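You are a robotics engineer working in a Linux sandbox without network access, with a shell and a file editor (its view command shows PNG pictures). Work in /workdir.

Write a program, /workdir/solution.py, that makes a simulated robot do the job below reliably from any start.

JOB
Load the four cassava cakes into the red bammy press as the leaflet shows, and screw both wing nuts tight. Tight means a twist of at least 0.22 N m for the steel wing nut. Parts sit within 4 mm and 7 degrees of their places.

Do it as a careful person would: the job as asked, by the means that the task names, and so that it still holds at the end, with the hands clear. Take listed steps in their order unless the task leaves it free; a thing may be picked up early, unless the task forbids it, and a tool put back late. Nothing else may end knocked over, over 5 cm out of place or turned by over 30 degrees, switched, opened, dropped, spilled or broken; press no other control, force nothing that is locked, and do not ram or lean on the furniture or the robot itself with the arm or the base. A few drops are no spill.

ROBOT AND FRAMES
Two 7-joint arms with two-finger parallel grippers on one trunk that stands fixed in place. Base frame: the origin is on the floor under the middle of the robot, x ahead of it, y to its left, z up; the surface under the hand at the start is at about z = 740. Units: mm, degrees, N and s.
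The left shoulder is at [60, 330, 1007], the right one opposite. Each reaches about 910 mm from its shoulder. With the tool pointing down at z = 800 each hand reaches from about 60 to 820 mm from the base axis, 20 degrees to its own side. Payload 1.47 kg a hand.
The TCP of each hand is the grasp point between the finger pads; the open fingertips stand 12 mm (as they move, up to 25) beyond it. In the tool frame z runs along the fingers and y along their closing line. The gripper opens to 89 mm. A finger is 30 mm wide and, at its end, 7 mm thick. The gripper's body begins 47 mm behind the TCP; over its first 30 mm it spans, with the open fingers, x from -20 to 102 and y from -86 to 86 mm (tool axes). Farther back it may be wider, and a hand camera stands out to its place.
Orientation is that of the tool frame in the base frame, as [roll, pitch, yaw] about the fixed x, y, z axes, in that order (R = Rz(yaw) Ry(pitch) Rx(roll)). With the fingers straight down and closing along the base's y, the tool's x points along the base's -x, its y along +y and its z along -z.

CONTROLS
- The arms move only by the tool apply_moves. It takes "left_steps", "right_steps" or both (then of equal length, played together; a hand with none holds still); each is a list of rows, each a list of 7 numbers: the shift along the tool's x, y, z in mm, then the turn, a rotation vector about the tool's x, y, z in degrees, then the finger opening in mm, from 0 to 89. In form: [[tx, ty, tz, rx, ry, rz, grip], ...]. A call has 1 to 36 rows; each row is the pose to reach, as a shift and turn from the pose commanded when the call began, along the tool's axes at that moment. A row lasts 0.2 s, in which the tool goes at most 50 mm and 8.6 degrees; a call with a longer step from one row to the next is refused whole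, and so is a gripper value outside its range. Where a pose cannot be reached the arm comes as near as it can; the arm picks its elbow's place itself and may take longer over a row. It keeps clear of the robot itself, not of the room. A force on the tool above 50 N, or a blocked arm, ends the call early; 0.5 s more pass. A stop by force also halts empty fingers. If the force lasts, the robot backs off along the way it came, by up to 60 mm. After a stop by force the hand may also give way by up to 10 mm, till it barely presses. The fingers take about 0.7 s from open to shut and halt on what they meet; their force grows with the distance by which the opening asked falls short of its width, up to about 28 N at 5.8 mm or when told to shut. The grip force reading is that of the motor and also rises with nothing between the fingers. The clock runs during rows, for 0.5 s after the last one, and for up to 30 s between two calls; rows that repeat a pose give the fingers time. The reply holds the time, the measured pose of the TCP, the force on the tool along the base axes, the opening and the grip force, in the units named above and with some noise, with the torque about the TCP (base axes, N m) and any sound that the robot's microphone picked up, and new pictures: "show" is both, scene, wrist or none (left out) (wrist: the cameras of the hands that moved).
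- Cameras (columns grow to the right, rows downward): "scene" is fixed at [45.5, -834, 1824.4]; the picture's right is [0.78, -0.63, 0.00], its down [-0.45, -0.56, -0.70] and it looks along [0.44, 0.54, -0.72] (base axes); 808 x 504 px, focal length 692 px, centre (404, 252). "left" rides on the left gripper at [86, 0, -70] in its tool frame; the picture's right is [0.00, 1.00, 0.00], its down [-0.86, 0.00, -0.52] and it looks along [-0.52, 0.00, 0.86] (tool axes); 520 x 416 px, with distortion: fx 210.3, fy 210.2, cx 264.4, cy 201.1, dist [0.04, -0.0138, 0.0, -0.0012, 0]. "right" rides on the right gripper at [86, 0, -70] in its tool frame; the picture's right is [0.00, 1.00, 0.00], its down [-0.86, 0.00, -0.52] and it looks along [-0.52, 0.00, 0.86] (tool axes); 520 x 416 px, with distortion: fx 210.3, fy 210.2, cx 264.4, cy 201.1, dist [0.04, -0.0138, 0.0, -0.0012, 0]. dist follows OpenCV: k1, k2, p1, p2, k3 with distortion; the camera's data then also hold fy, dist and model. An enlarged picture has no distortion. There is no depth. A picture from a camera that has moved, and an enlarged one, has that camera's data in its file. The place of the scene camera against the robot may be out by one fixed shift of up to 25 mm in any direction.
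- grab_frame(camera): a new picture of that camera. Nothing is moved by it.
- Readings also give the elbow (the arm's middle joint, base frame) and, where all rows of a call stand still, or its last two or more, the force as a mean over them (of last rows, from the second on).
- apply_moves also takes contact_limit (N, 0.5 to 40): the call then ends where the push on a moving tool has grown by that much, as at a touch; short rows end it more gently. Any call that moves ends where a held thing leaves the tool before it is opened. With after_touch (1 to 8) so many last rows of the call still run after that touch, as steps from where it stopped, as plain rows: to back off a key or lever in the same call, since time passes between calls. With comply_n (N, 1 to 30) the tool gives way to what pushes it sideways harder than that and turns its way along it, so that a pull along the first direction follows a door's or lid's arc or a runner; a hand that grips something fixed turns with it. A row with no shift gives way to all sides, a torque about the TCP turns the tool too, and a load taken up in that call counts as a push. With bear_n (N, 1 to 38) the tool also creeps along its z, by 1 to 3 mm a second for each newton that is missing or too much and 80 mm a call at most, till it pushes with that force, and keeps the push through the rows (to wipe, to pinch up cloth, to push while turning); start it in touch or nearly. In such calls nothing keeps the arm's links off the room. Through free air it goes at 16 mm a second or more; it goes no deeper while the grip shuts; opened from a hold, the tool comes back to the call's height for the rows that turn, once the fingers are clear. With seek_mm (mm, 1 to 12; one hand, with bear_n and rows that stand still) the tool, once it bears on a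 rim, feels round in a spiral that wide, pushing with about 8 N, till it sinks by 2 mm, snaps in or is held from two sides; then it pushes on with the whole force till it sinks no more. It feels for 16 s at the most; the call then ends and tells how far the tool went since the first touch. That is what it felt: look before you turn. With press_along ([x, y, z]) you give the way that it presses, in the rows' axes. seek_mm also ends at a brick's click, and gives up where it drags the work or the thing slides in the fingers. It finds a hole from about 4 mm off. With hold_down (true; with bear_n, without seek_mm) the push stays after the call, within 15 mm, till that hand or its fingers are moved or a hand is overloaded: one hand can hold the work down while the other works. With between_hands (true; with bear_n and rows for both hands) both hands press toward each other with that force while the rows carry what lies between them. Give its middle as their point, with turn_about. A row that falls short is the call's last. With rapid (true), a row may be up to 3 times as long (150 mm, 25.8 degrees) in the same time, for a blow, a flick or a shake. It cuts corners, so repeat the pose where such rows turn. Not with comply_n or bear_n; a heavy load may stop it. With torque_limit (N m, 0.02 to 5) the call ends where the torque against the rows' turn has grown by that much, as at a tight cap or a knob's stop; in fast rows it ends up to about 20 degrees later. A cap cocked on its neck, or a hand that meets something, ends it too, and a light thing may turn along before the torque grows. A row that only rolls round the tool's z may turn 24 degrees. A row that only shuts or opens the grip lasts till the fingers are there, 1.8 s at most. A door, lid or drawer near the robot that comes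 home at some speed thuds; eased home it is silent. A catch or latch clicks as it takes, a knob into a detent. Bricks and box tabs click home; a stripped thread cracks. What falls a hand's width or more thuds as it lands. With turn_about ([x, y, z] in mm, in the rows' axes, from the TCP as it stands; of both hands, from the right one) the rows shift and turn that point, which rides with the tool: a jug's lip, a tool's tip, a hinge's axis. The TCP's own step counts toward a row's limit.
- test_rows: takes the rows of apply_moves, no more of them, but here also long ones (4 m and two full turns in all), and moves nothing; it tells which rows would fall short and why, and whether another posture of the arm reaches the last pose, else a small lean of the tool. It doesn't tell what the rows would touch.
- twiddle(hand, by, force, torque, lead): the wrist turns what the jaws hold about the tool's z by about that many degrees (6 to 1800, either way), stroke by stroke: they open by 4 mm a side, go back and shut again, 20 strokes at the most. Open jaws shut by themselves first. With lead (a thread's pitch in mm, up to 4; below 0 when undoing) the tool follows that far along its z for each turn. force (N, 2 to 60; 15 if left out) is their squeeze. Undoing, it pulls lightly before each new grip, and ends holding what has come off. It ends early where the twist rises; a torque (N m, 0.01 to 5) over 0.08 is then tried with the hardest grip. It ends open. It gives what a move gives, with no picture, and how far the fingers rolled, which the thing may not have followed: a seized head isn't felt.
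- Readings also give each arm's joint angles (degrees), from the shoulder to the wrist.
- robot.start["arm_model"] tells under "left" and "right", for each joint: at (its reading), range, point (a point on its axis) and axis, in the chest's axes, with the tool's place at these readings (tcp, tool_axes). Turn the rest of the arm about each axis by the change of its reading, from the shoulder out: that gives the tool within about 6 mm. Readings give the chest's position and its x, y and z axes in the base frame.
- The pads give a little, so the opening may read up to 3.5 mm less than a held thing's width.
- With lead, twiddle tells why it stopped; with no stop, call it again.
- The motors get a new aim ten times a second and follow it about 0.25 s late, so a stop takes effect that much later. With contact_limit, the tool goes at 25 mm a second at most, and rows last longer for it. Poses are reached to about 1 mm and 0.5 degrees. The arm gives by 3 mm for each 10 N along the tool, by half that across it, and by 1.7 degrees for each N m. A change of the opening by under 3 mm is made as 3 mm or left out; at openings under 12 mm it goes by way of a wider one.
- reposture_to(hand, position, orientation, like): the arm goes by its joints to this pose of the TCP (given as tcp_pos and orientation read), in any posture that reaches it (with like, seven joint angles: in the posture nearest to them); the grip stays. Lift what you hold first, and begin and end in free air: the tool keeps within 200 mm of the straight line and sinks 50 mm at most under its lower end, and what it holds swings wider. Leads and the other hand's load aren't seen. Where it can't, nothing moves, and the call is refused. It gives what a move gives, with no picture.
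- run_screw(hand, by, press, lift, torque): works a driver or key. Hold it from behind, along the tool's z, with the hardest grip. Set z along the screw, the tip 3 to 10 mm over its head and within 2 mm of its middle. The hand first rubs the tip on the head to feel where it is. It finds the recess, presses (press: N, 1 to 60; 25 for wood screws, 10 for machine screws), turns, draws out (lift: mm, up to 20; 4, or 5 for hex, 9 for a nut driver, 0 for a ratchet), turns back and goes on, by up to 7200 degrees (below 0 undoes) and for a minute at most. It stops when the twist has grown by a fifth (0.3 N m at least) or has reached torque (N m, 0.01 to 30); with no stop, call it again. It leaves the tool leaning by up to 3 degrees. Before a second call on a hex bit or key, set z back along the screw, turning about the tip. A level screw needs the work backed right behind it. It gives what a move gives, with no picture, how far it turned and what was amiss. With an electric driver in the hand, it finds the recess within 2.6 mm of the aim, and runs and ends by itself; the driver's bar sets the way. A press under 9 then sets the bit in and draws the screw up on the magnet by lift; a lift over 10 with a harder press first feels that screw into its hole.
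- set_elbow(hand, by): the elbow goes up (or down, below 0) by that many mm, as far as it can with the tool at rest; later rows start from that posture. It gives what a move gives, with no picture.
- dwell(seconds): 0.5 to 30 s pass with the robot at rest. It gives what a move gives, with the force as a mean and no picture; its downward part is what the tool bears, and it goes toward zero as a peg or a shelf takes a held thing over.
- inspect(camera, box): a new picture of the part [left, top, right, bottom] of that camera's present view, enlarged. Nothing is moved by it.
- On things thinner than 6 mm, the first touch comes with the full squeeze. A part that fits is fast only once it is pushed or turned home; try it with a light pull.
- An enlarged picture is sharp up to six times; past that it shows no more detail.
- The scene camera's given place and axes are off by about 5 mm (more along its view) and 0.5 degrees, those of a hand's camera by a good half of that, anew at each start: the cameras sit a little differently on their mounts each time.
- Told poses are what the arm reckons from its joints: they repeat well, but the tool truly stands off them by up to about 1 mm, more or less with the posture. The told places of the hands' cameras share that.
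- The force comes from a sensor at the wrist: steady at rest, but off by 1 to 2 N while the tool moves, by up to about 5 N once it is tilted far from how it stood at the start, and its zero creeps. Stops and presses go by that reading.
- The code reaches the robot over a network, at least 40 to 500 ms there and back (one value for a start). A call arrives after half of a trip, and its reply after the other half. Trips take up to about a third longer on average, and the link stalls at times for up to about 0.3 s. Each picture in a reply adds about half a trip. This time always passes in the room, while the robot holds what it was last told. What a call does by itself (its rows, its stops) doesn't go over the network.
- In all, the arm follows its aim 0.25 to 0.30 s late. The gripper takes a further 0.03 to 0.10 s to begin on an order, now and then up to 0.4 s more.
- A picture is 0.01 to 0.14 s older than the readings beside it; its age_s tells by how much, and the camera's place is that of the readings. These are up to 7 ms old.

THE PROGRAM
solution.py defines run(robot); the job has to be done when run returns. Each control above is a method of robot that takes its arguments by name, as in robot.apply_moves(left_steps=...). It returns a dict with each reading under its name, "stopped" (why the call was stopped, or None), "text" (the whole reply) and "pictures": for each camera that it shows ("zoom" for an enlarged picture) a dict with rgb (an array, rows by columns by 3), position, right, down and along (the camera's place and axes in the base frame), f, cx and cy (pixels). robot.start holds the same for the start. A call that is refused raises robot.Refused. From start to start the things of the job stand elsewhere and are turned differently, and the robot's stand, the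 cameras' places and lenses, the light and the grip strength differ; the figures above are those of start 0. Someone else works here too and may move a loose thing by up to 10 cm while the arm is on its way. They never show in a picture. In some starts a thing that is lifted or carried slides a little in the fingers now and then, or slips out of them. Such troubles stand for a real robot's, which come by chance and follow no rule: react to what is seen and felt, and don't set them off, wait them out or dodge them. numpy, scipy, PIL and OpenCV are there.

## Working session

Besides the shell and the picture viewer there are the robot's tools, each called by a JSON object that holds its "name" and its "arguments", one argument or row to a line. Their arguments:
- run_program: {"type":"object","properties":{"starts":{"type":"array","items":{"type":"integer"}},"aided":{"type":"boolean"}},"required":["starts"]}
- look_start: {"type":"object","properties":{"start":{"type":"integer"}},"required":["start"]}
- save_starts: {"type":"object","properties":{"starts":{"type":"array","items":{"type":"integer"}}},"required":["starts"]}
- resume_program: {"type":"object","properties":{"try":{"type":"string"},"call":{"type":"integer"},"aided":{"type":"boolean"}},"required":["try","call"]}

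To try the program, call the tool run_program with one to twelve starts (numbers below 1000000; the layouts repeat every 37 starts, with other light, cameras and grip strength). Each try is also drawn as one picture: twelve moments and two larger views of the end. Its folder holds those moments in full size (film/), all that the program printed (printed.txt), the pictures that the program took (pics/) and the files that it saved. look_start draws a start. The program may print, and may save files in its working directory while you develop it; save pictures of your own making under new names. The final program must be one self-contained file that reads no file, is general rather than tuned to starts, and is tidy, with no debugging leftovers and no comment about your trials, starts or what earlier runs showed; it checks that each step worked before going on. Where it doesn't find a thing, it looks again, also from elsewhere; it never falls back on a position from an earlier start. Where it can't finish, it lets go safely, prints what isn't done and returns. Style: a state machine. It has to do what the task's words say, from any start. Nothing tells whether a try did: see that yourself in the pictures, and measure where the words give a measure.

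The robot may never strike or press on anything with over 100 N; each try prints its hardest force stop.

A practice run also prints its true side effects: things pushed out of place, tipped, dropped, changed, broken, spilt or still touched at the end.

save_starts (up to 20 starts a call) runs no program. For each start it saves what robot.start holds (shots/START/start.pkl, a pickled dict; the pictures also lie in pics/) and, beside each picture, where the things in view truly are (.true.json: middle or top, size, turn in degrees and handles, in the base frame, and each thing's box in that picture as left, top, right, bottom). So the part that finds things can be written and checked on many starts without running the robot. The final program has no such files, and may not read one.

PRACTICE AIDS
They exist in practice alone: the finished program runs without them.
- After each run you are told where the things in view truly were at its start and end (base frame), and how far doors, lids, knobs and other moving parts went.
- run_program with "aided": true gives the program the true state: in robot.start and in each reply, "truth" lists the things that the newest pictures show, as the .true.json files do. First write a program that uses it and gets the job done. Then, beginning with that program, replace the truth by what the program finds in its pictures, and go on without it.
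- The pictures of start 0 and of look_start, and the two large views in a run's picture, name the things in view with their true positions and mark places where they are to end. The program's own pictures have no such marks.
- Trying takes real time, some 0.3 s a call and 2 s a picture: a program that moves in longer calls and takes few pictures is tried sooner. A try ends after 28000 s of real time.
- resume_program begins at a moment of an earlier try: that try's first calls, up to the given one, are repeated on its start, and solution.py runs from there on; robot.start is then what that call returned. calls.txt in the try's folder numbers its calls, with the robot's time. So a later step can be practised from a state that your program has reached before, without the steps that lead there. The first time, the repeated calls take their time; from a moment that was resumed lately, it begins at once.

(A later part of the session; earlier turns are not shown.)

```bash
cd /workdir && cat src/g_job.py
```

```text
# ---------------------------------------------------------------- the job

# Places on the table over which the hands look, and the halves of the picture that they enlarge.
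SURVEY = {"left": ((470, 260), (770, 220)), "right": ((480, -130), (780, -170), (720, -540), (460, -520))}
SURVEY_TWISTS = ((18.0, 25.0), (310.0, 320.0), (50.0, 65.0), (160.0, 180.0, 200.0))
TILES = ((10, 15, 270, 223), (250, 15, 510, 223))
ANY_TWIST = np.arange(40.0, 321.0, 20.0)

# Heights of a cake's top over where it should be: the range of a flat one, and the least of one on the rim.
CAKE_FLAT, CAKE_ON_RIM, NUDGES = (-4.5, 2.5), 28.0, 3
# How far over its seat a part's foot may stop and still be in.
SEATING = {"ring": 3.0, "cake": 3.5, "plunger": 5.0, "bar": 4.0, "nut": 1.8}
# If it stops higher than this, the hand feels round for the hole.
FEELING = {**SEATING, "cake": np.inf, "nut": 0.6}
# A nut is turned by its hub; it may slip by the backlash before the pads meet its wings.
HUB, NUT_OPENING, BACKLASH = 18.0, 52.0, 24.0
BAR_TOP = FOOT["bar"] + 18
# The twist (N m) at which the nuts are left, and the most that is used to draw a high bar home or to slacken a nut.
TIGHT, TIGHTEST, LOOSENING = 0.5, 0.8, 1.1
# A nut that gets tight this far over its place shows that the bar hangs on the stud; it is eased down so often.
HANGING, EASINGS = 1.7, 3
# The job is given up after so many steps in which no part has gone in.
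PATIENCE = 70


class Job:
    """The state machine: each state does one step and gives the name of the next."""

    def __init__(self, robot):
        self.robot, self.world, readings = robot, World(), dict(robot.start)
        self.hands = [Hand(robot, name, readings, self.world) for name in ("right", "left")]
        self.planner = Planner(self.world, self.hands)
        self.hand, self.move, self.held = self.hands[0], None, None
        self.focus, self.lost, self.wedged = None, None, None
        self.surveys, self.steps, self.misses, self.nudges, self.easings = 0, 0, 0, 0, 0
        self.run_down, self.tight, self.torque, self.reviewed = set(), set(), TIGHT, False

    def run(self, state="survey"):
        while state:
            stage(self, state)  #dev
            self.steps += 1
            try:
                state = getattr(self, state)() if self.steps < PATIENCE + 20 * (self.held is not None) else None
            except (Trouble, self.robot.Refused, ValueError, LookupError) as trouble:
                print(f"Step '{state}' did not work out: {trouble}")
                note("TROUBLE", trouble)  #dev
                self.misses += 1
                state = "recover" if state != "recover" else "choose" if self.held is None else "let_go"
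        self.finish()

    def use(self, hand):
        """Gives this hand the table to itself."""
        for other in self.hands:
            if other is not hand:
                other.park()
        if hand.winding > (60 if hand is self.hand and self.surveys else 20):
            hand.park()
        self.hand = hand

    def seat(self, part):
        """Books a part as being in its place."""
        self.world.parts = [other for other in self.world.parts
                            if other.slot is not None or np.linalg.norm(other.middle - part.middle) > 15] + [part]
        self.steps, self.nudges, self.planner.spoilt = 0, 0, []

    # Finding

    def survey(self):
        """Looks over the whole table, and measures the cameras on the press the first time."""
        views, twists = [], SURVEY_TWISTS[self.surveys % len(SURVEY_TWISTS)]
        self.steps += 12
        for hand in reversed(self.hands):
            self.use(hand)
            for point in SURVEY[hand.name]:
                pose = hand.viewpoint(np.array([*point, TABLE]), 420, twists, 10)
                if pose:
                    hand.travel(pose, 89)
                    views += [(hand, hand.view(tile)) for tile in TILES]
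        self.surveys += 1
        if not all(hand.calibrated for hand in self.hands):
            self.world.find_fixtures([view for _, view in views])
            if "press" not in self.world.fixtures:
                return "survey"
            self.world.find_bar([view for _, view in views])
            for hand in self.hands:
                if not hand.calibrated:
                    self.use(hand)
                    hand.calibrate(0.7 if any(other.calibrated for other in self.hands) else 8)
                    note("calibrated", hand.name, hand.calibrated, hand.correction, self.world.press.p)  #dev
        views = [view.correct(hand.correction) for hand, view in views]
        self.world.find_fixtures(views)
        self.world.find_bar(views)
        for view in views:
            self.world.observe(view)
        for view, kind in product(views, self.world.missing()):
            if kind != "bar":
                self.world.find_small_things(view, kind)
        note("missing", self.world.missing(), " ".join(f"{p.kind[0]}{p.middle[:2].round().astype(int)}{round(p.pose.lean)}" for p in self.world.loose()))  #dev
        return "choose"

    def search(self):
        """Looks round the place where a part was lost, from up to three sides."""
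        kind, twists = self.lost, ANY_TWIST
        for distance, radius in ((400, 330),) * 2 if kind == "bar" else ((230, 125), (330, 190), (230, 125)):
            options = [(hand, hand.viewpoint(self.focus, distance, twists))
                       for hand in sorted(self.hands, key=lambda hand: hand is not self.hand)]
            hand, pose = next((option for option in options if option[1]), (None, None))
            if hand is None:
                continue
            self.use(hand)
            hand.travel(pose, 89)
            twists = twists[np.abs(twists - hand.twist) > 50]
            view = hand.look(self.focus, radius)
            draw(view, SHAPES["press"], self.world.press)  #dev
            for slot in self.world.free_slots(kind) if kind == self.next_kind() else ():
                part = self.world.in_slot(view, kind, slot)
                if part:
                    self.seat(part)
                elif kind == "cake" and self.world.filled(view, slot) and self.nudges < NUDGES:
                    self.wedged = slot
                    return "nudge"
            if kind == "bar":
                self.world.find_bar([view])
            self.world.observe(view)
            if kind != "bar":
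                self.world.find_small_things(view, kind)
            note("missing", self.world.missing())  #dev
            if kind not in self.world.missing() or not len(twists):
                break
        return "choose"

    def next_kind(self):
        return next((kind for kind in COUNT if self.world.free_slots(kind)), None)

    def choose(self):
        kind = self.next_kind()
        if kind is None:
            return "screw"
        self.move = self.planner.plan(kind) if self.world.loose(kind) else None
        if self.move is None:
            return "survey"
        self.misses = 0
        note("move", self.move.part.kind, self.move.hand.name, self.move.slot, round(self.move.cost), self.move.part.middle, round(self.move.part.pose.lean), "tilt", round(180 - self.move.pick.lean), round(180 - self.move.place.lean))  #dev
        return "fetch"

    # Moving a part

    def fetch(self):
        """Looks at the part from close by, and takes it."""
        move, hand, part = self.move, self.move.hand, self.move.part
        self.focus, self.lost = part.middle, part.kind
        if is_round(part.kind, part.pose):
            part.pose = Pose(part.pose.p, about_z(heading(move.pick.R[:, 1]) - 90))
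        self.planner.spoilt.append(move.pick)
        self.use(hand)
        if part.kind == "bar" and move.slot is not None:
            self.sight_studs()
        hand.travel(move.pick.raised(HOVER), move.opening)
        before, part.sharpness = part.pose, 0.0
        view = hand.look(part.middle, 180 if part.kind == "bar" else 95)
        self.world.observe(view)
        draw(view, part.shape, part.pose)  #dev
        if part.last_view is not view:
            note("pick shift [0 0 0] False")  #dev
            self.world.parts = [other for other in self.world.parts if other is not part]
            return "search" if part.kind in self.world.missing() else "choose"
        change = turn_vector(part.pose.R @ before.R.T)
        pick = move.pick.turned(about_z(change[2]), self.focus).shifted(part.middle - self.focus)
        pick = pick.raised(np.clip(move.pick.p[2] - pick.p[2], -2, 2))
        around, above = hand.gaps(pick.p[None], pick.R[None], move.opening, part)
        note("pick shift", pick.p - move.pick.p, change.round(), "gap", round(around.min(), 1))  #dev
        if around.min() < 0 or above.min() < -0.5 or flat_norm(change) > 12 or abs(change[2]) > 15:
            return "choose"
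        hand.go_straight(pick.raised(42))
        hand.settle(pick.raised(42), 0.7)
        if hand.lower(pick, 6, 4) > 2:
            raise Trouble(f"the fingers met something on their way to the {part.kind}")
        if part.kind == "cake":
            hand.pinch(move.width)
        else:
            hand.set_opening(move.width - 9, rows=3)
        self.world.parts.remove(part)
        as_planned = hand.gripping and (part.kind == "cake" or -6 < hand.read("opening") - move.width < 3)
        if not as_planned and not (part.kind == "nut" and not part.upright and hand.snatch()):
            raise Trouble(f"the fingers missed the {part.kind}")
        across = hand.pose.R[:, 1]
        self.held = hand.pose.inverse() @ part.pose.shifted(across * dot(hand.pose.p - pick.p, across))
        return "carry"

    def sight_studs(self):
        """Measures the studs from where the hand is going to hold the bar, which will hide them."""
        hand, press, shifts = self.hand, self.world.press, []
        hand.travel(self.move.place.raised(50), 89)
        studs = sorted((press((x, 0, STUD_TOP - TABLE)) for x in STUDS), key=lambda stud: flat_distance(stud, hand.pose.p))
        for stud in studs:
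            view = hand.look(stud - 25 * UP, 40)
            screens = self.world.screens(stud, but=[SHAPES["press"]])
            fit = view.locate(SHAPES["stud"], [Pose(stud)], 7, (3, 3, 0.01, 0.01, 0.01, 0.01), screens)
            note("stud", round(fit.quality, 2), fit.count, fit.pose.p - stud)  #dev
            draw(view, SHAPES["stud"], fit.pose, screens)  #dev
            if fit.quality < 0.5:
                break
            shifts.append(fit.pose.p - stud)
        if shifts:
            along = studs[1] - studs[0]
            angle = wrap(heading(along + shifts[-1] - shifts[0]) - heading(along))
            self.world.fixtures["press"] = press.turned(about_z(angle), studs[0]).shifted(shifts[0] * (1, 1, 0))

    def carry(self):
        move, part = self.move, self.move.part
        foot = (move.place @ self.held).p[2]
        above = 50 if move.slot is None else RIM[part.kind] + 26 - foot
        self.hand.travel(move.place.raised(above), load=self.held(skin(part.shape.solids, 12)))
        return "set_down" if move.slot is None else "set_in"

    def fit_held(self):
        """A picture of the held part, and the fit of its outline."""
        hand, kind = self.hand, self.move.part.kind
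        tool, shape = hand.pose, SHAPES["squeezed cake" if kind == "cake" else kind]
        expected, freedom = tool @ self.held, (3, 0.7, 3, 1.5, 6, 0.1 if kind == "cake" else 2)
        if kind == "bar":
            view = hand.look(expected((np.sign(expected.local(tool.p)[0]) * 125, 0, 0)), 80)
        else:
            view = hand.look(expected(shape.middle) - 14 * UP, 56)
        fit = view.fit(shape, expected, freedom, frame=tool.R, reaches=(2.5, 1.6, 1.0, 0.7))
        if fit.quality < 0.8:
            rolls = (-20, -10, 0, 10, 20) if kind == "nut" else (0,)
            poses = [(expected @ Pose(np.zeros(3), about_z(roll))).turned(turn(pitch * tool.R[:, 1]), tool.p).raised(-drop)
                     for roll, pitch, drop in product(rolls, range(-24, 25, 6), np.arange(-3, 13, 1.5))]
            fit = max(fit, view.locate(shape, poses, 3, freedom, frame=tool.R), key=lambda fit: fit.quality)
        note("held", round(fit.quality, 2), fit.count, tool.local(fit.pose.p) - self.held.p, "lean", round(fit.pose.lean, 1))  #dev
        draw(view, shape, fit.pose)  #dev
        return view, fit

    def holding(self):
        """Whether a part is in the fingers; a cake is held so lightly that only a picture may tell."""
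        return self.held is not None and (
            self.hand.gripping or self.move.part.kind == "cake" and self.fit_held()[1].quality > 0.7)

    def measure_held(self):
        """Finds how the part sits in the fingers; gives the picture (None if unclear) and whether it has shifted."""
        kind, before = self.move.part.kind, self.hand.pose @ self.held
        if not self.holding():
            raise Trouble(f"the {kind} has left the fingers")
        view, fit = self.fit_held()
        if fit.quality < (FAIR_FIT if looks_like(view, kind, fit.pose) else 0.7):
            return None, False
        self.held = self.hand.pose.inverse() @ fit.pose
        return view, angle_between(fit.pose.axis, before.axis) > 6

    def measure_seat(self, view):
        """Where the held part is to sit, as this picture shows its seat, its stud or its ring (None: no ring)."""
        kind, slot = self.move.part.kind, self.move.slot
        screens = [(SHAPES[kind], self.hand.pose @ self.held)]
        if kind in ("cake", "plunger") and not self.world.sight_ring(view, slot, screens):
            return None
        seat = self.world.slot_pose(kind, slot)
        if kind not in ("ring", "nut"):
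            return seat
        shape, start = SHAPES["seat" if kind == "ring" else "stud"], Pose([*seat.p[:2], RIM[kind]])
        screens += [(part.shape, part.pose) for part in self.world.parts if part.slot is not None]
        fit = view.locate(shape, [start], 5, (3, 3, 0.8, 0.01, 0.01, 0.01), screens)
        note("target", round(fit.quality, 2), fit.count, fit.pose.p - start.p)  #dev
        draw(view, shape, fit.pose, screens, True)  #dev
        return seat.shifted(fit.pose.p - start.p) if fit.quality > FAIR_FIT else seat

    def change_goal(self, to_slot):
        move = self.planner.replan(self.move, self.held, to_slot)
        note("new goal", move and (move.slot, move.place.p, round(180 - move.place.lean)))  #dev
        self.move = move or self.move
        return "carry"

    def set_in(self):
        """Lines the part up with its place by one picture of both, and lowers it gently."""
        hand, move, kind = self.hand, self.move, self.move.part.kind
        view, shifted = self.measure_held()
        if shifted or view is None:
            return self.change_goal(shifted)
        seat = self.measure_seat(view)
        if seat is None:
            self.world.parts = [part for part in self.world.parts if (part.kind, part.slot) != ("ring", move.slot)]
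            return self.change_goal(False)
        held = stood_up(hand.pose @ self.held)
        yaw = wrap(2 * (heading(seat.R[:, 0]) - heading(held.R[:, 0]))) / 2 if kind == "bar" else 0.0
        place = Pose(seat.p, about_z(yaw) @ held.R) @ self.held.inverse()
        entry = place.raised(RIM[kind] + 3 - FOOT[kind])
        hand.go_straight(entry, 6)
        hand.settle(entry)
        lift = max(0.0, FINGER_FLOOR[kind] - lowest_finger(place, move.width))
        force, step = (2.5, 0.7) if kind == "cake" else (4, 0.7 if kind == "nut" else 1.5)
        hand.lower(place.raised(lift or -2), force, step)
        note("lowered: off", hand.pose.p - place.raised(lift).p, "lift", round(lift, 1))  #dev
        if hand.pose.p[2] - place.p[2] - lift > FEELING[kind]:
            hand.seek(4)
            note("sought: off", hand.pose.p - place.raised(lift).p)  #dev
        if kind == "bar" and hand.pose.p[2] - place.p[2] < 2 * SEATING[kind]:
            hand.wiggle()
            hand.lower(hand.pose.raised(place.p[2] - 2 - hand.pose.p[2]), force, step)
            note("wiggled: off", hand.pose.p - place.p)  #dev
        if hand.pose.p[2] - place.p[2] - lift > SEATING[kind]:
            raise Trouble(f"the {kind} does not go in")
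        return "release"

    def set_down(self):
        """Puts the part on the table, to be taken again in a better way."""
        hand, move, part = self.hand, self.move, self.move.part
        view, shifted = self.measure_held()
        if shifted or view is None:
            return self.change_goal(False) if shifted else "let_go"
        held = move.place @ self.held
        floor = self.world.floor(held.p)
        height = min(held(part.shape.corners)[:, 2].min(), lowest_finger(move.place, move.width) - 1.5) - floor
        hand.go_straight(move.place.raised(7 - height), 12)
        hand.lower(move.place.raised(-0.5 - height), 3, 1.0)
        held = hand.pose @ self.held
        pose = part.shape.resting(stood_up(held).R if held.lean < 42 else held.R, held(part.shape.middle), floor)
        self.world.parts.append(Part(part.kind, pose))
        return "release"

    def let_go(self):
        """Lowers a part that it cannot see, or can take nowhere, onto whatever is under it."""
        hand = self.hand
        self.move = self.move._replace(slot=None)
        hand.lower(hand.pose.raised(TABLE + 2 - lowest_finger(hand.pose, self.move.width)), 3, 3)
        return "release"

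    def release(self):
        """Opens in two steps for a cake, and widely round a nut that sits loosely on its stud."""
        hand, move = self.hand, self.move
        self.focus = (hand.pose @ self.held)(move.part.shape.middle)
        for gap in {"cake": (2, 8), "nut": (8 if move.slot is None else 30,)}.get(move.part.kind, (8,)):
            hand.set_opening(move.width + gap)
        self.held, start = None, hand.pose
        hand.go(straight(start, start.raised(12), 4) + straight(start.raised(12), start.raised(60), 16))
        return "check"

    def check(self):
        """Looks whether the part has stayed where it was let go."""
        kind, slot = self.move.part.kind, self.move.slot
        if slot is None:
            self.world.observe(self.hand.look(self.focus, 95))
            return "search" if kind in self.world.missing() else "choose"
        seat = self.world.slot_pose(kind, slot)
        view = self.hand.look(seat(SHAPES[kind].middle), 200 if kind == "bar" else 50)
        part = self.world.in_slot(view, kind, slot)
        if part:
            self.seat(part)
            return "choose"
        if kind == "cake" and self.world.filled(view, slot):
            self.wedged = slot
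            return "nudge"
        return "search"

    def nudge(self):
        """Feels with the shut fingers how high a cake lies in its ring, and rubs a wedged one flat."""
        seat = self.world.slot_pose("cake", self.wedged)
        flat = FOOT["plunger"] + fingertip(0)
        hand, over = self.planner.upright_stance(Pose([*seat.p[:2], flat + 42], tool_axes(0.0, 0.0)), ALL_ROUND, 20)
        self.focus, self.lost = seat.p, "cake"
        self.nudges += 1
        self.use(hand)
        hand.travel(over, 0)
        hand.settle(over)
        for force in (3.0, 3.5, 4.0, 4.0, None):
            hand.lower(over.raised(-49), 2, 0.7)
            height = hand.pose.p[2] - flat
            note("nudged: height", round(height, 1))  #dev
            if not force or not CAKE_FLAT[1] < height < CAKE_ON_RIM:
                break
            hand.rub(Pose([*over.p[:2], hand.pose.p[2]], over.R), force)
            hand.go_straight(Pose([*over.p[:2], hand.pose.p[2] + 5], over.R), 3)
        hand.go_straight(over.raised(15), 12)
        hand.set_opening(70)
        if CAKE_FLAT[0] < height <= CAKE_FLAT[1]:
            self.seat(Part("cake", seat, slot=self.wedged))
            return "choose"
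        return None if self.nudges >= NUDGES and CAKE_FLAT[1] < height < CAKE_ON_RIM else "search"

    def recover(self):
        """Draws back; tries again with a part that is still in the fingers, or else looks for it."""
        hand = self.hand
        if self.holding():
            hand.follow(straight(hand.pose, hand.pose.raised(np.clip(940 - hand.pose.p[2], 1, 32)), 6))
            if self.misses > 4:
                return "let_go"
            return self.change_goal(False) if self.misses >= 2 else "carry"
        if self.held is not None:
            self.focus, self.held = (hand.pose @ self.held).p * (1, 1, 0) + PLATE_TOP * UP, None
        if hand.asked < 80:
            hand.set_opening(max(hand.asked, hand.read("opening")) + 12)
        hand.follow(straight(hand.pose, hand.pose.raised(np.clip(940 - hand.pose.p[2], 10, HOVER)), 10))
        return "search" if self.lost in self.world.missing() else "choose"

    # Screwing

    def measure_nut(self, slot):
        """Finds how a nut is turned and how far down its stud it has come."""
        nut = self.world.seated("nut")[slot]
        view = self.hand.look(nut.middle, 40)
        poses = [Pose(nut.pose.p, about_z(angle)).raised(rise) for angle in range(0, 180, 4) for rise in (-4, -2, 0, 2, 4)]
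        fit = view.locate(nut.shape, poses, 2, (1.5, 1.5, 3, 2, 2, 20))
        note("nut", slot, round(fit.quality, 2), fit.count, fit.pose.p, round(heading(fit.pose.R[:, 0])), "lean", round(fit.pose.lean, 1))  #dev
        draw(view, nut.shape, fit.pose)  #dev
        if fit.quality < FAIR_FIT:
            self.world.parts.remove(nut)
            self.focus, self.lost = nut.middle, "nut"
            raise Trouble("the nut is not on its stud")
        nut.pose = stood_up(fit.pose)
        return nut.pose.p[2]

    def over_nut(self, nut):
        """The hand, and its pose, whose pads close on the nut's hub with the wings between them."""
        tool = Pose(nut.pose.p + (5 + fingertip(HUB)) * UP, tool_axes(heading(nut.pose.R[:, 0]), 0.0))
        return self.planner.upright_stance(tool, np.array([0.0, 180.0]), NUT_OPENING, nut)

    def turn_nut(self, slot, height, step, torque, way=1):
        """Screws a nut down (way 1) or up (-1) to this height by half turns; gives the angle if it gets tight before."""
        nut = self.world.seated("nut")[slot]
        hand, tool = self.over_nut(nut)
        self.use(hand)
        hand.travel(tool.raised(45), NUT_OPENING)
        wanted = way * (self.measure_nut(slot) - height) / THREAD_PITCH * 360
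        tool = min((Pose(nut.pose.p + (5 + fingertip(HUB)) * UP, tool_axes(heading(nut.pose.R[:, 0]) + half, 0.0))
                    for half in (0, 180)), key=lambda pose: pose.gap(hand.pose)[1])
        hand.go_straight(tool.raised(24), 10)
        hand.settle(tool.raised(24), 0.7)
        if hand.lower(tool, 5, 3) > 2:
            raise Trouble("the fingers met something on their way to the nut")
        turned, tight = 0.0, False
        while not tight and turned < wanted - 10:
            if turned:
                hand.roll(-180 * way, 22.5, torque)
                hand.settle(Pose(tool.p - way * THREAD_PITCH * turned / 360 * UP, hand.pose.R), 0.9)
            hand.set_opening(HUB - 9)
            if not -4 < hand.read("opening") - HUB < 8:
                raise Trouble("the fingers missed the nut")
            before = hand.twist
            tight = hand.roll(way * np.clip(100 + way * hand.side * (before - 180), 15, wanted - turned + 5), step, torque)
            turned += abs(hand.twist - before) + 0.1
            hand.set_opening(NUT_OPENING)
        note("turned", round(turned), "of", round(wanted), tight)  #dev
        nut.pose = nut.pose.raised(-way * THREAD_PITCH * turned / 360)
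        hand.go_straight(hand.pose.raised(45), 10)
        self.measure_nut(slot)
        return turned if tight else None

    def screw(self):
        """Runs both nuts down until they are nearly on the bar, so that it stays level."""
        for slot in sorted(set(self.world.seated("nut")) - self.run_down, reverse=self.hand.side > 0):
            self.turn_nut(slot, BAR_TOP + 2.5, 22.5, 0.7 * TIGHT)
            self.run_down.add(slot)
        return "tighten"

    def nut_heights(self):
        return {slot: nut.pose.p[2] for slot, nut in self.world.seated("nut").items()}

    def tighten(self):
        """Tightens the nuts evenly and in turn, until neither gives any more and the bar is home."""
        heights = self.nut_heights()
        slot = max(set(heights) - self.tight, key=heights.get)
        even = np.clip(min(heights.values()) - 0.7, BAR_TOP - 4, BAR_TOP + 0.2)
        self.steps += 1
        turned = self.turn_nut(slot, BAR_TOP - 4 if self.tight else even, 5, self.torque)
        if turned is None:
            self.tight = set()
            return "tighten"
        heights = self.nut_heights()
        if heights[slot] > BAR_TOP + HANGING and self.easings < EASINGS:
            self.tight, self.easings = set(), self.easings + 1
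            return "ease"
        self.tight = {slot} | (self.tight if turned < BACKLASH + 25 else set())
        if len(self.tight) < len(heights):
            return "tighten"
        if max(heights.values()) > BAR_TOP + 0.7 and self.torque < TIGHTEST:
            self.tight, self.torque = set(), TIGHTEST
            return "tighten"
        self.tight = {slot for slot, height in heights.items() if height < BAR_TOP + HANGING}
        return "review"

    def ease(self):
        """Slackens both nuts, and sways the end of the bar that hangs on its stud until it drops."""
        heights, press = self.nut_heights(), self.world.press
        for slot in sorted(heights, key=heights.get):
            self.turn_nut(slot, max(heights[slot] + 0.5, BAR_TOP + 2.5), 5, LOOSENING, way=-1)
        height, _, width = HOLD["bar"]
        point = press((np.sign(STUDS[max(heights, key=heights.get)]) * 66, 0, FOOT["bar"] + height + 2 - TABLE))
        tool = grip_pose(point, heading(press.R[:, 0]), 0, FOOT["bar"] + 4, width)
        hand, tool = self.planner.upright_stance(tool, np.array([0.0, 180.0]), width + 14, self.world.seated("bar")[0])
        self.use(hand)
        hand.travel(tool.raised(50), width + 14)
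        if hand.lower(tool, 5, 3) < 2:
            hand.set_opening(width - 9, rows=3)
            hand.wiggle()
            hand.set_opening(width + 14)
        hand.go_straight(tool.raised(50), 12)
        return "tighten"

    def review(self):
        """Draws back to where the hand's camera sees the whole press, and checks the bar."""
        hand, middle = self.hands[0], self.world.slot_pose("bar", 0).p
        self.use(hand)
        hand.travel(hand.viewpoint(middle, 350, np.arange(230.0, 311, 20)) or hand.parking, 89)
        self.reviewed = self.world.in_slot(hand.look(middle, 200), "bar", 0) is not None
        return None

    def finish(self):
        """Tells what is not done, and in that case takes the hands out of the way."""
        undone = [f"{kind} {slot + 1} is not in its place" for kind in COUNT for slot in self.world.free_slots(kind)]
        undone += [f"nut {slot + 1} is not down and tight" for slot in range(COUNT["nut"]) if slot not in self.tight]
        if not undone:
            print("The press is loaded and both nuts are tight" + ("." if self.reviewed else "; the last look was unclear."))
            return
        print("Not done: " + "; ".join(undone) + ".")
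        for hand in self.hands:
            try:
                if hand is self.hand and self.held is not None:
                    self.let_go()
                hand.set_opening(max(hand.asked, hand.read("opening") + 10))
                hand.park()
            except (Trouble, self.robot.Refused) as trouble:
                print(f"The {hand.name} arm stays where it is: {trouble}")


def run(robot):
    Job(robot).run()
```

```bash
cd /workdir && cat src/f_plan.py
```

```text
# ---------------------------------------------------------------- planning

# Of an upright part: the height of the grip on it, the least height of the fingertips, its width.
HOLD = {"ring": (24, 10, 51), "cake": (17, 9, 42), "plunger": (31, 17, 22), "bar": (11, 2, 34), "nut": (16.5, 4, 39.5)}
# How low the fingertips may go when a part is set in.
FINGER_FLOOR = {"ring": 769.0, "cake": 798.0, "plunger": 798.0, "bar": 823.0, "nut": 842.0}
TILTS = (0, 5, -5, 10, -10, 20, -20, 30, -30, 38, -38, 45, -45)
ALL_ROUND = np.arange(0.0, 360.0, 10.0)
HOVER = 70.0
# Grips on a lying nut: the closing line's angle to the wings, and its cost.
NUT_HOLDS = [(0, 0), (90, 60)] + [(side * angle, cost) for side in (1, -1)
                                  for angle, cost in ((17, 30), (33, 25), (48, 90), (62, 110), (76, 110))]
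LAST_RESORT = 300

# How the tool may lean when it puts a part down: forward or back, and to the side.
LEANINGS = np.array(list(product(np.arange(-58.0, 48, 5), (0, 8, -8, 16, -16, 24, -24))))
LEANING_AXES = turn(LEANINGS[:, 1:] * (1, 0, 0)) @ tool_axes(0.0, LEANINGS[:, 0])

Hold = namedtuple("Hold", "cost point across width lowest steepest shifts tilt_cost", defaults=[(0, 8, -8), 0.5])
Grip = namedtuple("Grip", "cost tool width")
Goal = namedtuple("Goal", "cost pose turns slot")
Move = namedtuple("Move", "cost hand part width opening pick place slot")


def grip_pose(point, yaw, tilt, lowest, width):
    """The tool pose whose pads close on the point with their lowest corner at this height."""
    R = tool_axes(yaw, float(tilt))
    sine, cosine, height = abs(R[2, 0]), -R[2, 2], point[2] - lowest
    behind = max(min(5, 0.65 * height, height / (sine + cosine)), (height - PAD_HALF * sine) / cosine)
    aside = PAD_HALF - (height - behind * cosine) / sine if tilt else 0.0
    return Pose(point + (behind - fingertip(width)) * R[:, 2] + aside * np.sign(R[2, 0]) * R[:, 0], R)


def lowest_finger(tool, width):
    return tool([(x * PAD_HALF, y * (width / 2 + 9), fingertip(width)) for x in (1, -1) for y in (1, -1)])[:, 2].min()


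def is_round(kind, pose):
    """Whether the part looks the same from all sides."""
    return kind not in ("nut", "bar") and pose.lean < 12


def holds(kind, pose):
    """Where the fingers can close on a part that lies at this pose."""
    if pose.lean < 25:
        height, lowest, width = HOLD[kind]
        if kind == "bar":
            return [Hold(x / 4, (side * x, 0, height), (0, -side, 0), width, lowest, 40, (0,))
                    for x in (30, 50, 70) for side in (1, -1)]
        across = (1, 0, 0) if kind == "nut" or is_round(kind, pose) else np.cross(UP, pose.R[2])
        found = [Hold(0, (0, 0, height), across, width, lowest, 45)]
        if kind == "nut":
            found += [Hold(20 + abs(angle), (0, 0, 8), toward(90.0 + angle), 18, 2, 30) for angle in (0, 15, -15)]
        return found
    if kind != "nut":
        height, lowest, width = {"ring": (18, 12, 51), "cake": (11, 9, 42), "plunger": (33, 2, 22)}[kind]
        return [Hold(0, (0, 0, height), np.cross(UP, pose.R[2]), width, lowest, 45)]
    return nut_holds(pose)


def roll_of(pose):
    """To which side a lying nut has rolled onto a wing; 0 if its wings are level."""
    return int(np.sign(pose.R[2, 0]) * (abs(pose.R[2, 0]) > 0.19))


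def nut_holds(pose):
    """Where the fingers can close on a nut that lies on its side, by their angle to its wings."""
    found, corners = [], SHAPES["nut"].corners * (1, 0, 1)
    foot, rolled = pose(SHAPES["nut"].corners)[:, 2].min(), roll_of(pose)
    for angle, cost in NUT_HOLDS:
        # A wing tip that lies on the table gives a finger no hold; the slanted edge under it does.
        cost += LAST_RESORT * (rolled != 0 and angle not in (-33 * rolled, 90))
        across = turn([0, angle, 0])[:, 0]
        span = corners @ across
        ends = np.array([corners[np.abs(span - end) < 0.3].mean(0) for end in (span.min(), span.max())])
        heights = pose(ends)[:, 2] - foot
        low = heights.min() < 7
        point = ends.mean(0) - pose.R[2] * (heights.mean() - max(4.2, heights.min()))
        found.append(Hold(cost, point, across, np.ptp(span), 0.2 if low else 1.5, 45,
                          (0, 5, -5) if abs(angle) < 45 else (0,), 2.5 if low else 0.9))
    return found


def grips(kind, pose):
    """Ways to hold a part, the cheapest first."""
    found, foot = [], pose(SHAPES[kind].corners)[:, 2].min()
    ways = (-90,) if kind == "bar" or is_round(kind, pose) else (-90, 90)
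    for hold, way, tilt in product(holds(kind, pose), ways, TILTS):
        if abs(tilt) <= hold.steepest:
            yaw, cost = heading(pose.R @ hold.across) + way, hold.tilt_cost * abs(tilt)
            tool = grip_pose(pose(hold.point), yaw, tilt, foot + hold.lowest, hold.width)
            for shift in hold.shifts if abs(tilt) <= 10 else (0,):
                found.append(Grip(hold.cost + cost + 0.3 * shift ** 2,
                                  pose.inverse() @ tool.shifted(shift * toward(yaw)), hold.width))
    return sorted((grip for grip in found if kind != "bar" or sees_hole(pose @ grip.tool, pose)), key=lambda grip: grip.cost)


def sees_hole(tool, bar):
    """Whether the hand's camera sees the bar out to beyond its nearer hole."""
    end = bar((np.sign(bar.local(tool.p)[0]) * (STUDS[1] + 14), 0, 18))
    there = (tool @ Pose(CAMERA_PLACE, CAMERA_AXES)).local(end)
    return there[2] > 0 and there[1] / there[2] * CAMERA_FOCAL + CAMERA_CENTRE[1] > 15


class Planner:
    """Chooses the hand, the grip and the goal for the next part."""

    def __init__(self, world, hands):
        self.world, self.hands = world, hands
        self.spoilt, self.known = [], {}

    def stances(self, hand, tool, pivot, turns, opening, without=None):
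        """The tool pose turned round a pivot: what each turn costs (inf if it cannot be), and the poses."""
        key = (hand.name, np.r_[tool.p, pivot, 100 * tool.R.ravel(), len(turns), opening].round().tobytes())
            positions, axes = pivot + about_z(turns) @ (tool.p - pivot), about_z(turns) @ tool.R
            above = np.maximum(positions + 50 * UP, np.minimum(positions + 105 * UP, positions * (1, 1, 0) + 925 * UP))
            slack = np.minimum(hand.slack(positions, axes), hand.slack(above, axes))
            costs = np.where(slack > 0, 0.4 * np.maximum(0, 25 - slack), np.inf)
            reached = np.flatnonzero(slack > 0)
            if len(reached):
                around, above = hand.gaps(positions[reached], axes[reached], opening, without)
                costs[reached] += np.sqrt((np.maximum(0, 8 - around) ** 2).sum(1))
                costs[reached[(around.min(1) < 1.2) | (above.min(1) < 0.5)]] = np.inf
            for pose in self.spoilt:
                costs += 40 * ((flat_norm(positions - pose.p) < 25) & (angle_between(axes[..., 0], pose.R[:, 0]) < 28))
            self.known[key] = costs, positions, axes

    def best_move(self, part, pose, goals):
        """The cheapest move of a part that lies at this pose to one of goals(grip)."""
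        best = None
        turns = ALL_ROUND if is_round(part.kind, pose) else np.zeros(1)
        key = np.r_[pose.p, pose.R.ravel()].tobytes()
            self.known[key] = grips(part.kind, pose)
        for grip in self.known[key]:
            if best and grip.cost + 15 > best.cost:
                break
            targets = goals(grip)
            for hand in self.hands if targets else ():
                for gap, cost in ((7, 0), (4, 15)):
                    picks = self.stances(hand, pose @ grip.tool, pose.p, turns, grip.width + 2 * gap, part)
                    if np.isfinite(picks[0]).any():
                        break
                else:
                    continue
                twists = hand.twist_of(*picks[1:])
                starts = grip.cost + cost + picks[0] + 0.02 * np.abs(twists - hand.twist)
                for goal in targets:
                    places = self.stances(hand, goal.pose @ grip.tool, goal.pose.p, goal.turns, grip.width + 8, part)
                    totals = (starts[:, None] + goal.cost + places[0]
                              + 0.05 * np.abs(twists[:, None] - hand.twist_of(*places[1:])))
                    i, j = np.unravel_index(totals.argmin(), totals.shape)
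                    if totals[i, j] < (best.cost if best else np.inf):
                        best = Move(totals[i, j], hand, part, grip.width, grip.width + 2 * gap,
                                    Pose(picks[1][i], picks[2][i]), Pose(places[1][j], places[2][j]), goal.slot)
        return best

    def slot_goal(self, kind, slot, grip):
        pose = self.world.slot_pose(kind, slot)
        lift = max(0.0, FINGER_FLOOR[kind] - lowest_finger(pose @ grip.tool, grip.width))
        steep = angle_between(grip.tool.axis, -UP) > 31 and kind != "bar"
        return Goal(np.inf if steep else 0, pose.raised(lift), np.array([0.0, 180.0]) if kind == "bar" else ALL_ROUND, slot)

    def table_goal(self, part, R, spot, grip, turns=ALL_ROUND, cost=0.0):
        pose = part.shape.resting(R, spot, self.world.floor(spot))
        lift = max(0.0, self.world.floor(spot) + 1.5 - lowest_finger(pose @ grip.tool, grip.width))
        return Goal(cost + 3 * lift, pose.raised(lift), turns, None)

    def spots(self, part, near):
        """Open places on the table, the best first."""
        grid = disc(480, 30) + self.world.press.p + 12 * UP
        grid = grid[self.world.on_table(grid, 70) & (grid[:, 0] > 340) & (grid[:, 0] < self.world.press.p[0] + 120)]
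        room = self.world.distance(grid, 110, part)
        reach = np.min([flat_norm(grid - hand.shoulder) for hand in self.hands], axis=0)
        costs = (0.4 * (110 - room) + 0.03 * (flat_norm(grid - near) + flat_norm(grid - self.world.press.p))
                 + 0.1 * np.maximum(0, np.abs(reach - 500) - 80))
        chosen = []
        for index in np.argsort(costs):
            if room[index] > part.shape.size + 12 and all(flat_distance(grid[index], s) > 70 for _, s in chosen):
                chosen.append((costs[index], grid[index]))
        return chosen[:20]

    def standing_goals(self, part, grip, spots):
        """Ways to put a part down so nearly upright that it settles on its foot."""
        axes = LEANING_AXES @ grip.tool.R.T
        rests = angle_between(axes[..., 2], UP)
        costs = 0.8 * rests + 2 * np.maximum(0, rests - 28) + 0.5 * np.abs(LEANINGS[:, 1])
        return [self.table_goal(part, axes[index], spot, grip, cost=cost + costs[index])
                for index in costs.argsort()[:4] if rests[index] < 37 for cost, spot in spots]

    def onward(self, part, pose, spots):
        """The move that sets an upright part in, or that stands a fallen one up."""
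        def goals(grip):
            if pose.lean < 25:
                return [self.slot_goal(part.kind, slot, grip) for slot in self.world.free_slots(part.kind)]
            return self.standing_goals(part, grip, spots)

        return self.best_move(part, pose, goals)

    def replan(self, move, held, to_slot):
        """A new goal for a part that has shifted in the fingers, or that would not go in."""
        self.known = {}
        hand, part, grip = move.hand, move.part, Grip(0, held.inverse(), move.width)
        pose = hand.pose @ held
        spots = self.spots(part, pose.p)[:6]
        choices = ([self.slot_goal(part.kind, move.slot, grip)] if to_slot else [],
                   self.standing_goals(part, grip, spots),
                   [self.table_goal(part, pose.R, spot, grip, cost=cost) for cost, spot in spots])
        for goals in choices:
            moves = []
            for goal in goals:
                costs, positions, axes = self.stances(hand, goal.pose @ grip.tool, goal.pose.p, goal.turns, move.width + 8)
                costs = costs + goal.cost + 0.1 * np.abs(hand.twist_of(positions, axes) - hand.twist)
                best = costs.argmin()
                moves.append(move._replace(cost=costs[best], place=Pose(positions[best], axes[best]), slot=goal.slot))
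            if any(np.isfinite(option.cost) for option in moves):
                return min(moves, key=lambda option: option.cost)
        return None

    def upright_stance(self, tool, turns, opening, without=None):
        """The hand that best takes this tool pose, turned round its own axis, and the turned pose."""
        self.known, options = {}, []
        for hand in self.hands:
            costs, positions, axes = self.stances(hand, tool, tool.p, turns, opening, without)
            costs = (costs + 0.1 * np.abs(hand.twist_of(positions, axes) - 180 - 30 * hand.side)
                     + 0.02 * flat_distance(tool.p, hand.pose.p))
            options.append((costs.min(), hand, Pose(positions[costs.argmin()], axes[costs.argmin()])))
        cost, hand, pose = min(options, key=lambda option: option[0])
        if not np.isfinite(cost):
            raise Trouble("neither hand can stand upright there")
        return hand, pose

    def detour(self, part):
        """A move to another place on the table from which the part can go on."""
        fallback, attitudes = None, [part.pose.R]
        if part.kind == "nut" and not part.upright and not roll_of(part.pose):
            # On its hub alone a nut rolls away; tipped onto both wings it lies still.
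            attitudes.insert(0, turn([np.copysign(FALLEN["nut"][-1][0], part.pose.R[2, 1]), 0, 0]))
        spots = [spot for _, spot in self.spots(part, part.middle)
                 if not part.upright or flat_distance(spot, part.middle) > 40]
        for attitude, spot in product(attitudes, spots[:20 if part.upright else 4]):
            moves = []
            for angle in [0.0] if part.upright else np.arange(0.0, 360.0, 30.0):
                R, turns = about_z(angle) @ attitude, ALL_ROUND if part.upright else np.zeros(1)
                move = self.best_move(part, part.pose, lambda grip: [self.table_goal(part, R, spot, grip, turns)])
                lying = move and part.shape.resting(move.place.R @ move.pick.R.T @ part.pose.R, spot)
                after = move and self.onward(part, lying, [(0, spot)])
                fallback = fallback or move
                if after:
                    moves.append(move._replace(cost=move.cost + 0.3 * after.cost))
            if moves:
                return min(moves, key=lambda move: move.cost)
        return fallback

    def roundabout(self, part):
        """A move over the table for a part that cannot go straight into the press."""
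        move = None if part.upright else self.onward(part, part.pose, self.spots(part, part.middle)[:5])
        if move and move.cost < LAST_RESORT:
            return move
        return min(filter(None, (move, self.detour(part))), key=lambda move: move.cost, default=None)

    def before_bar(self, bar):
        """A move that brings out a nut which is much harder to get at once the bar is on its studs."""
        for nut in self.world.loose("nut"):
            lying, bar.pose, self.known = bar.pose, self.world.slot_pose("bar", 0), {}
            later = self.onward(nut, nut.pose, self.spots(nut, nut.middle)[:5]) or self.detour(nut)
            bar.pose, self.known = lying, {}
            now = self.roundabout(nut)
            if now and (later is None or now.cost < later.cost - 50):
                return now
        return None

    def plan(self, kind):
        """The next move that brings a part of this kind nearer to its place, if there is one."""
        self.known = {}
        parts, slots = self.world.loose(kind), self.world.free_slots(kind)
        early = self.before_bar(parts[0]) if kind == "bar" else None
        if early:
            return early
        moves = [[self.best_move(part, part.pose, lambda grip: [self.slot_goal(kind, slot, grip)])
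                  if part.upright else None for slot in slots] for part in parts]
        costs = np.array([[move.cost if move else 500 for move in row] for row in moves])
        chosen = [moves[i][j] for i, j in zip(*linear_sum_assignment(costs)) if moves[i][j]]
        if chosen:
            return min(chosen, key=lambda move: move.cost + 0.02 * flat_distance(move.pick.p, move.hand.pose.p))
        for way in (self.roundabout, self.make_room):
            for part in parts:
                move = way(part)
                if move:
                    return move
        return None

    def make_room(self, part):
        """A move that takes a neighbour away from a part that no grip fits."""
        def gap(other):
            return part.shape.distance(part.pose.local(other.middle[None]), 999)[0] - other.shape.size

        for other in sorted((other for other in self.world.loose() if other is not part), key=gap)[:4]:
            if other.kind != "bar" and gap(other) < 60:
                far = [spot for _, spot in self.spots(other, other.middle)
                       if flat_distance(spot, part.middle) > part.shape.size + 120]
                move = self.best_move(other, other.pose, lambda grip: [
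                    self.table_goal(other, other.pose.R, spot, grip) for spot in far[:5]])
                if move:
                    return move
        return None
```

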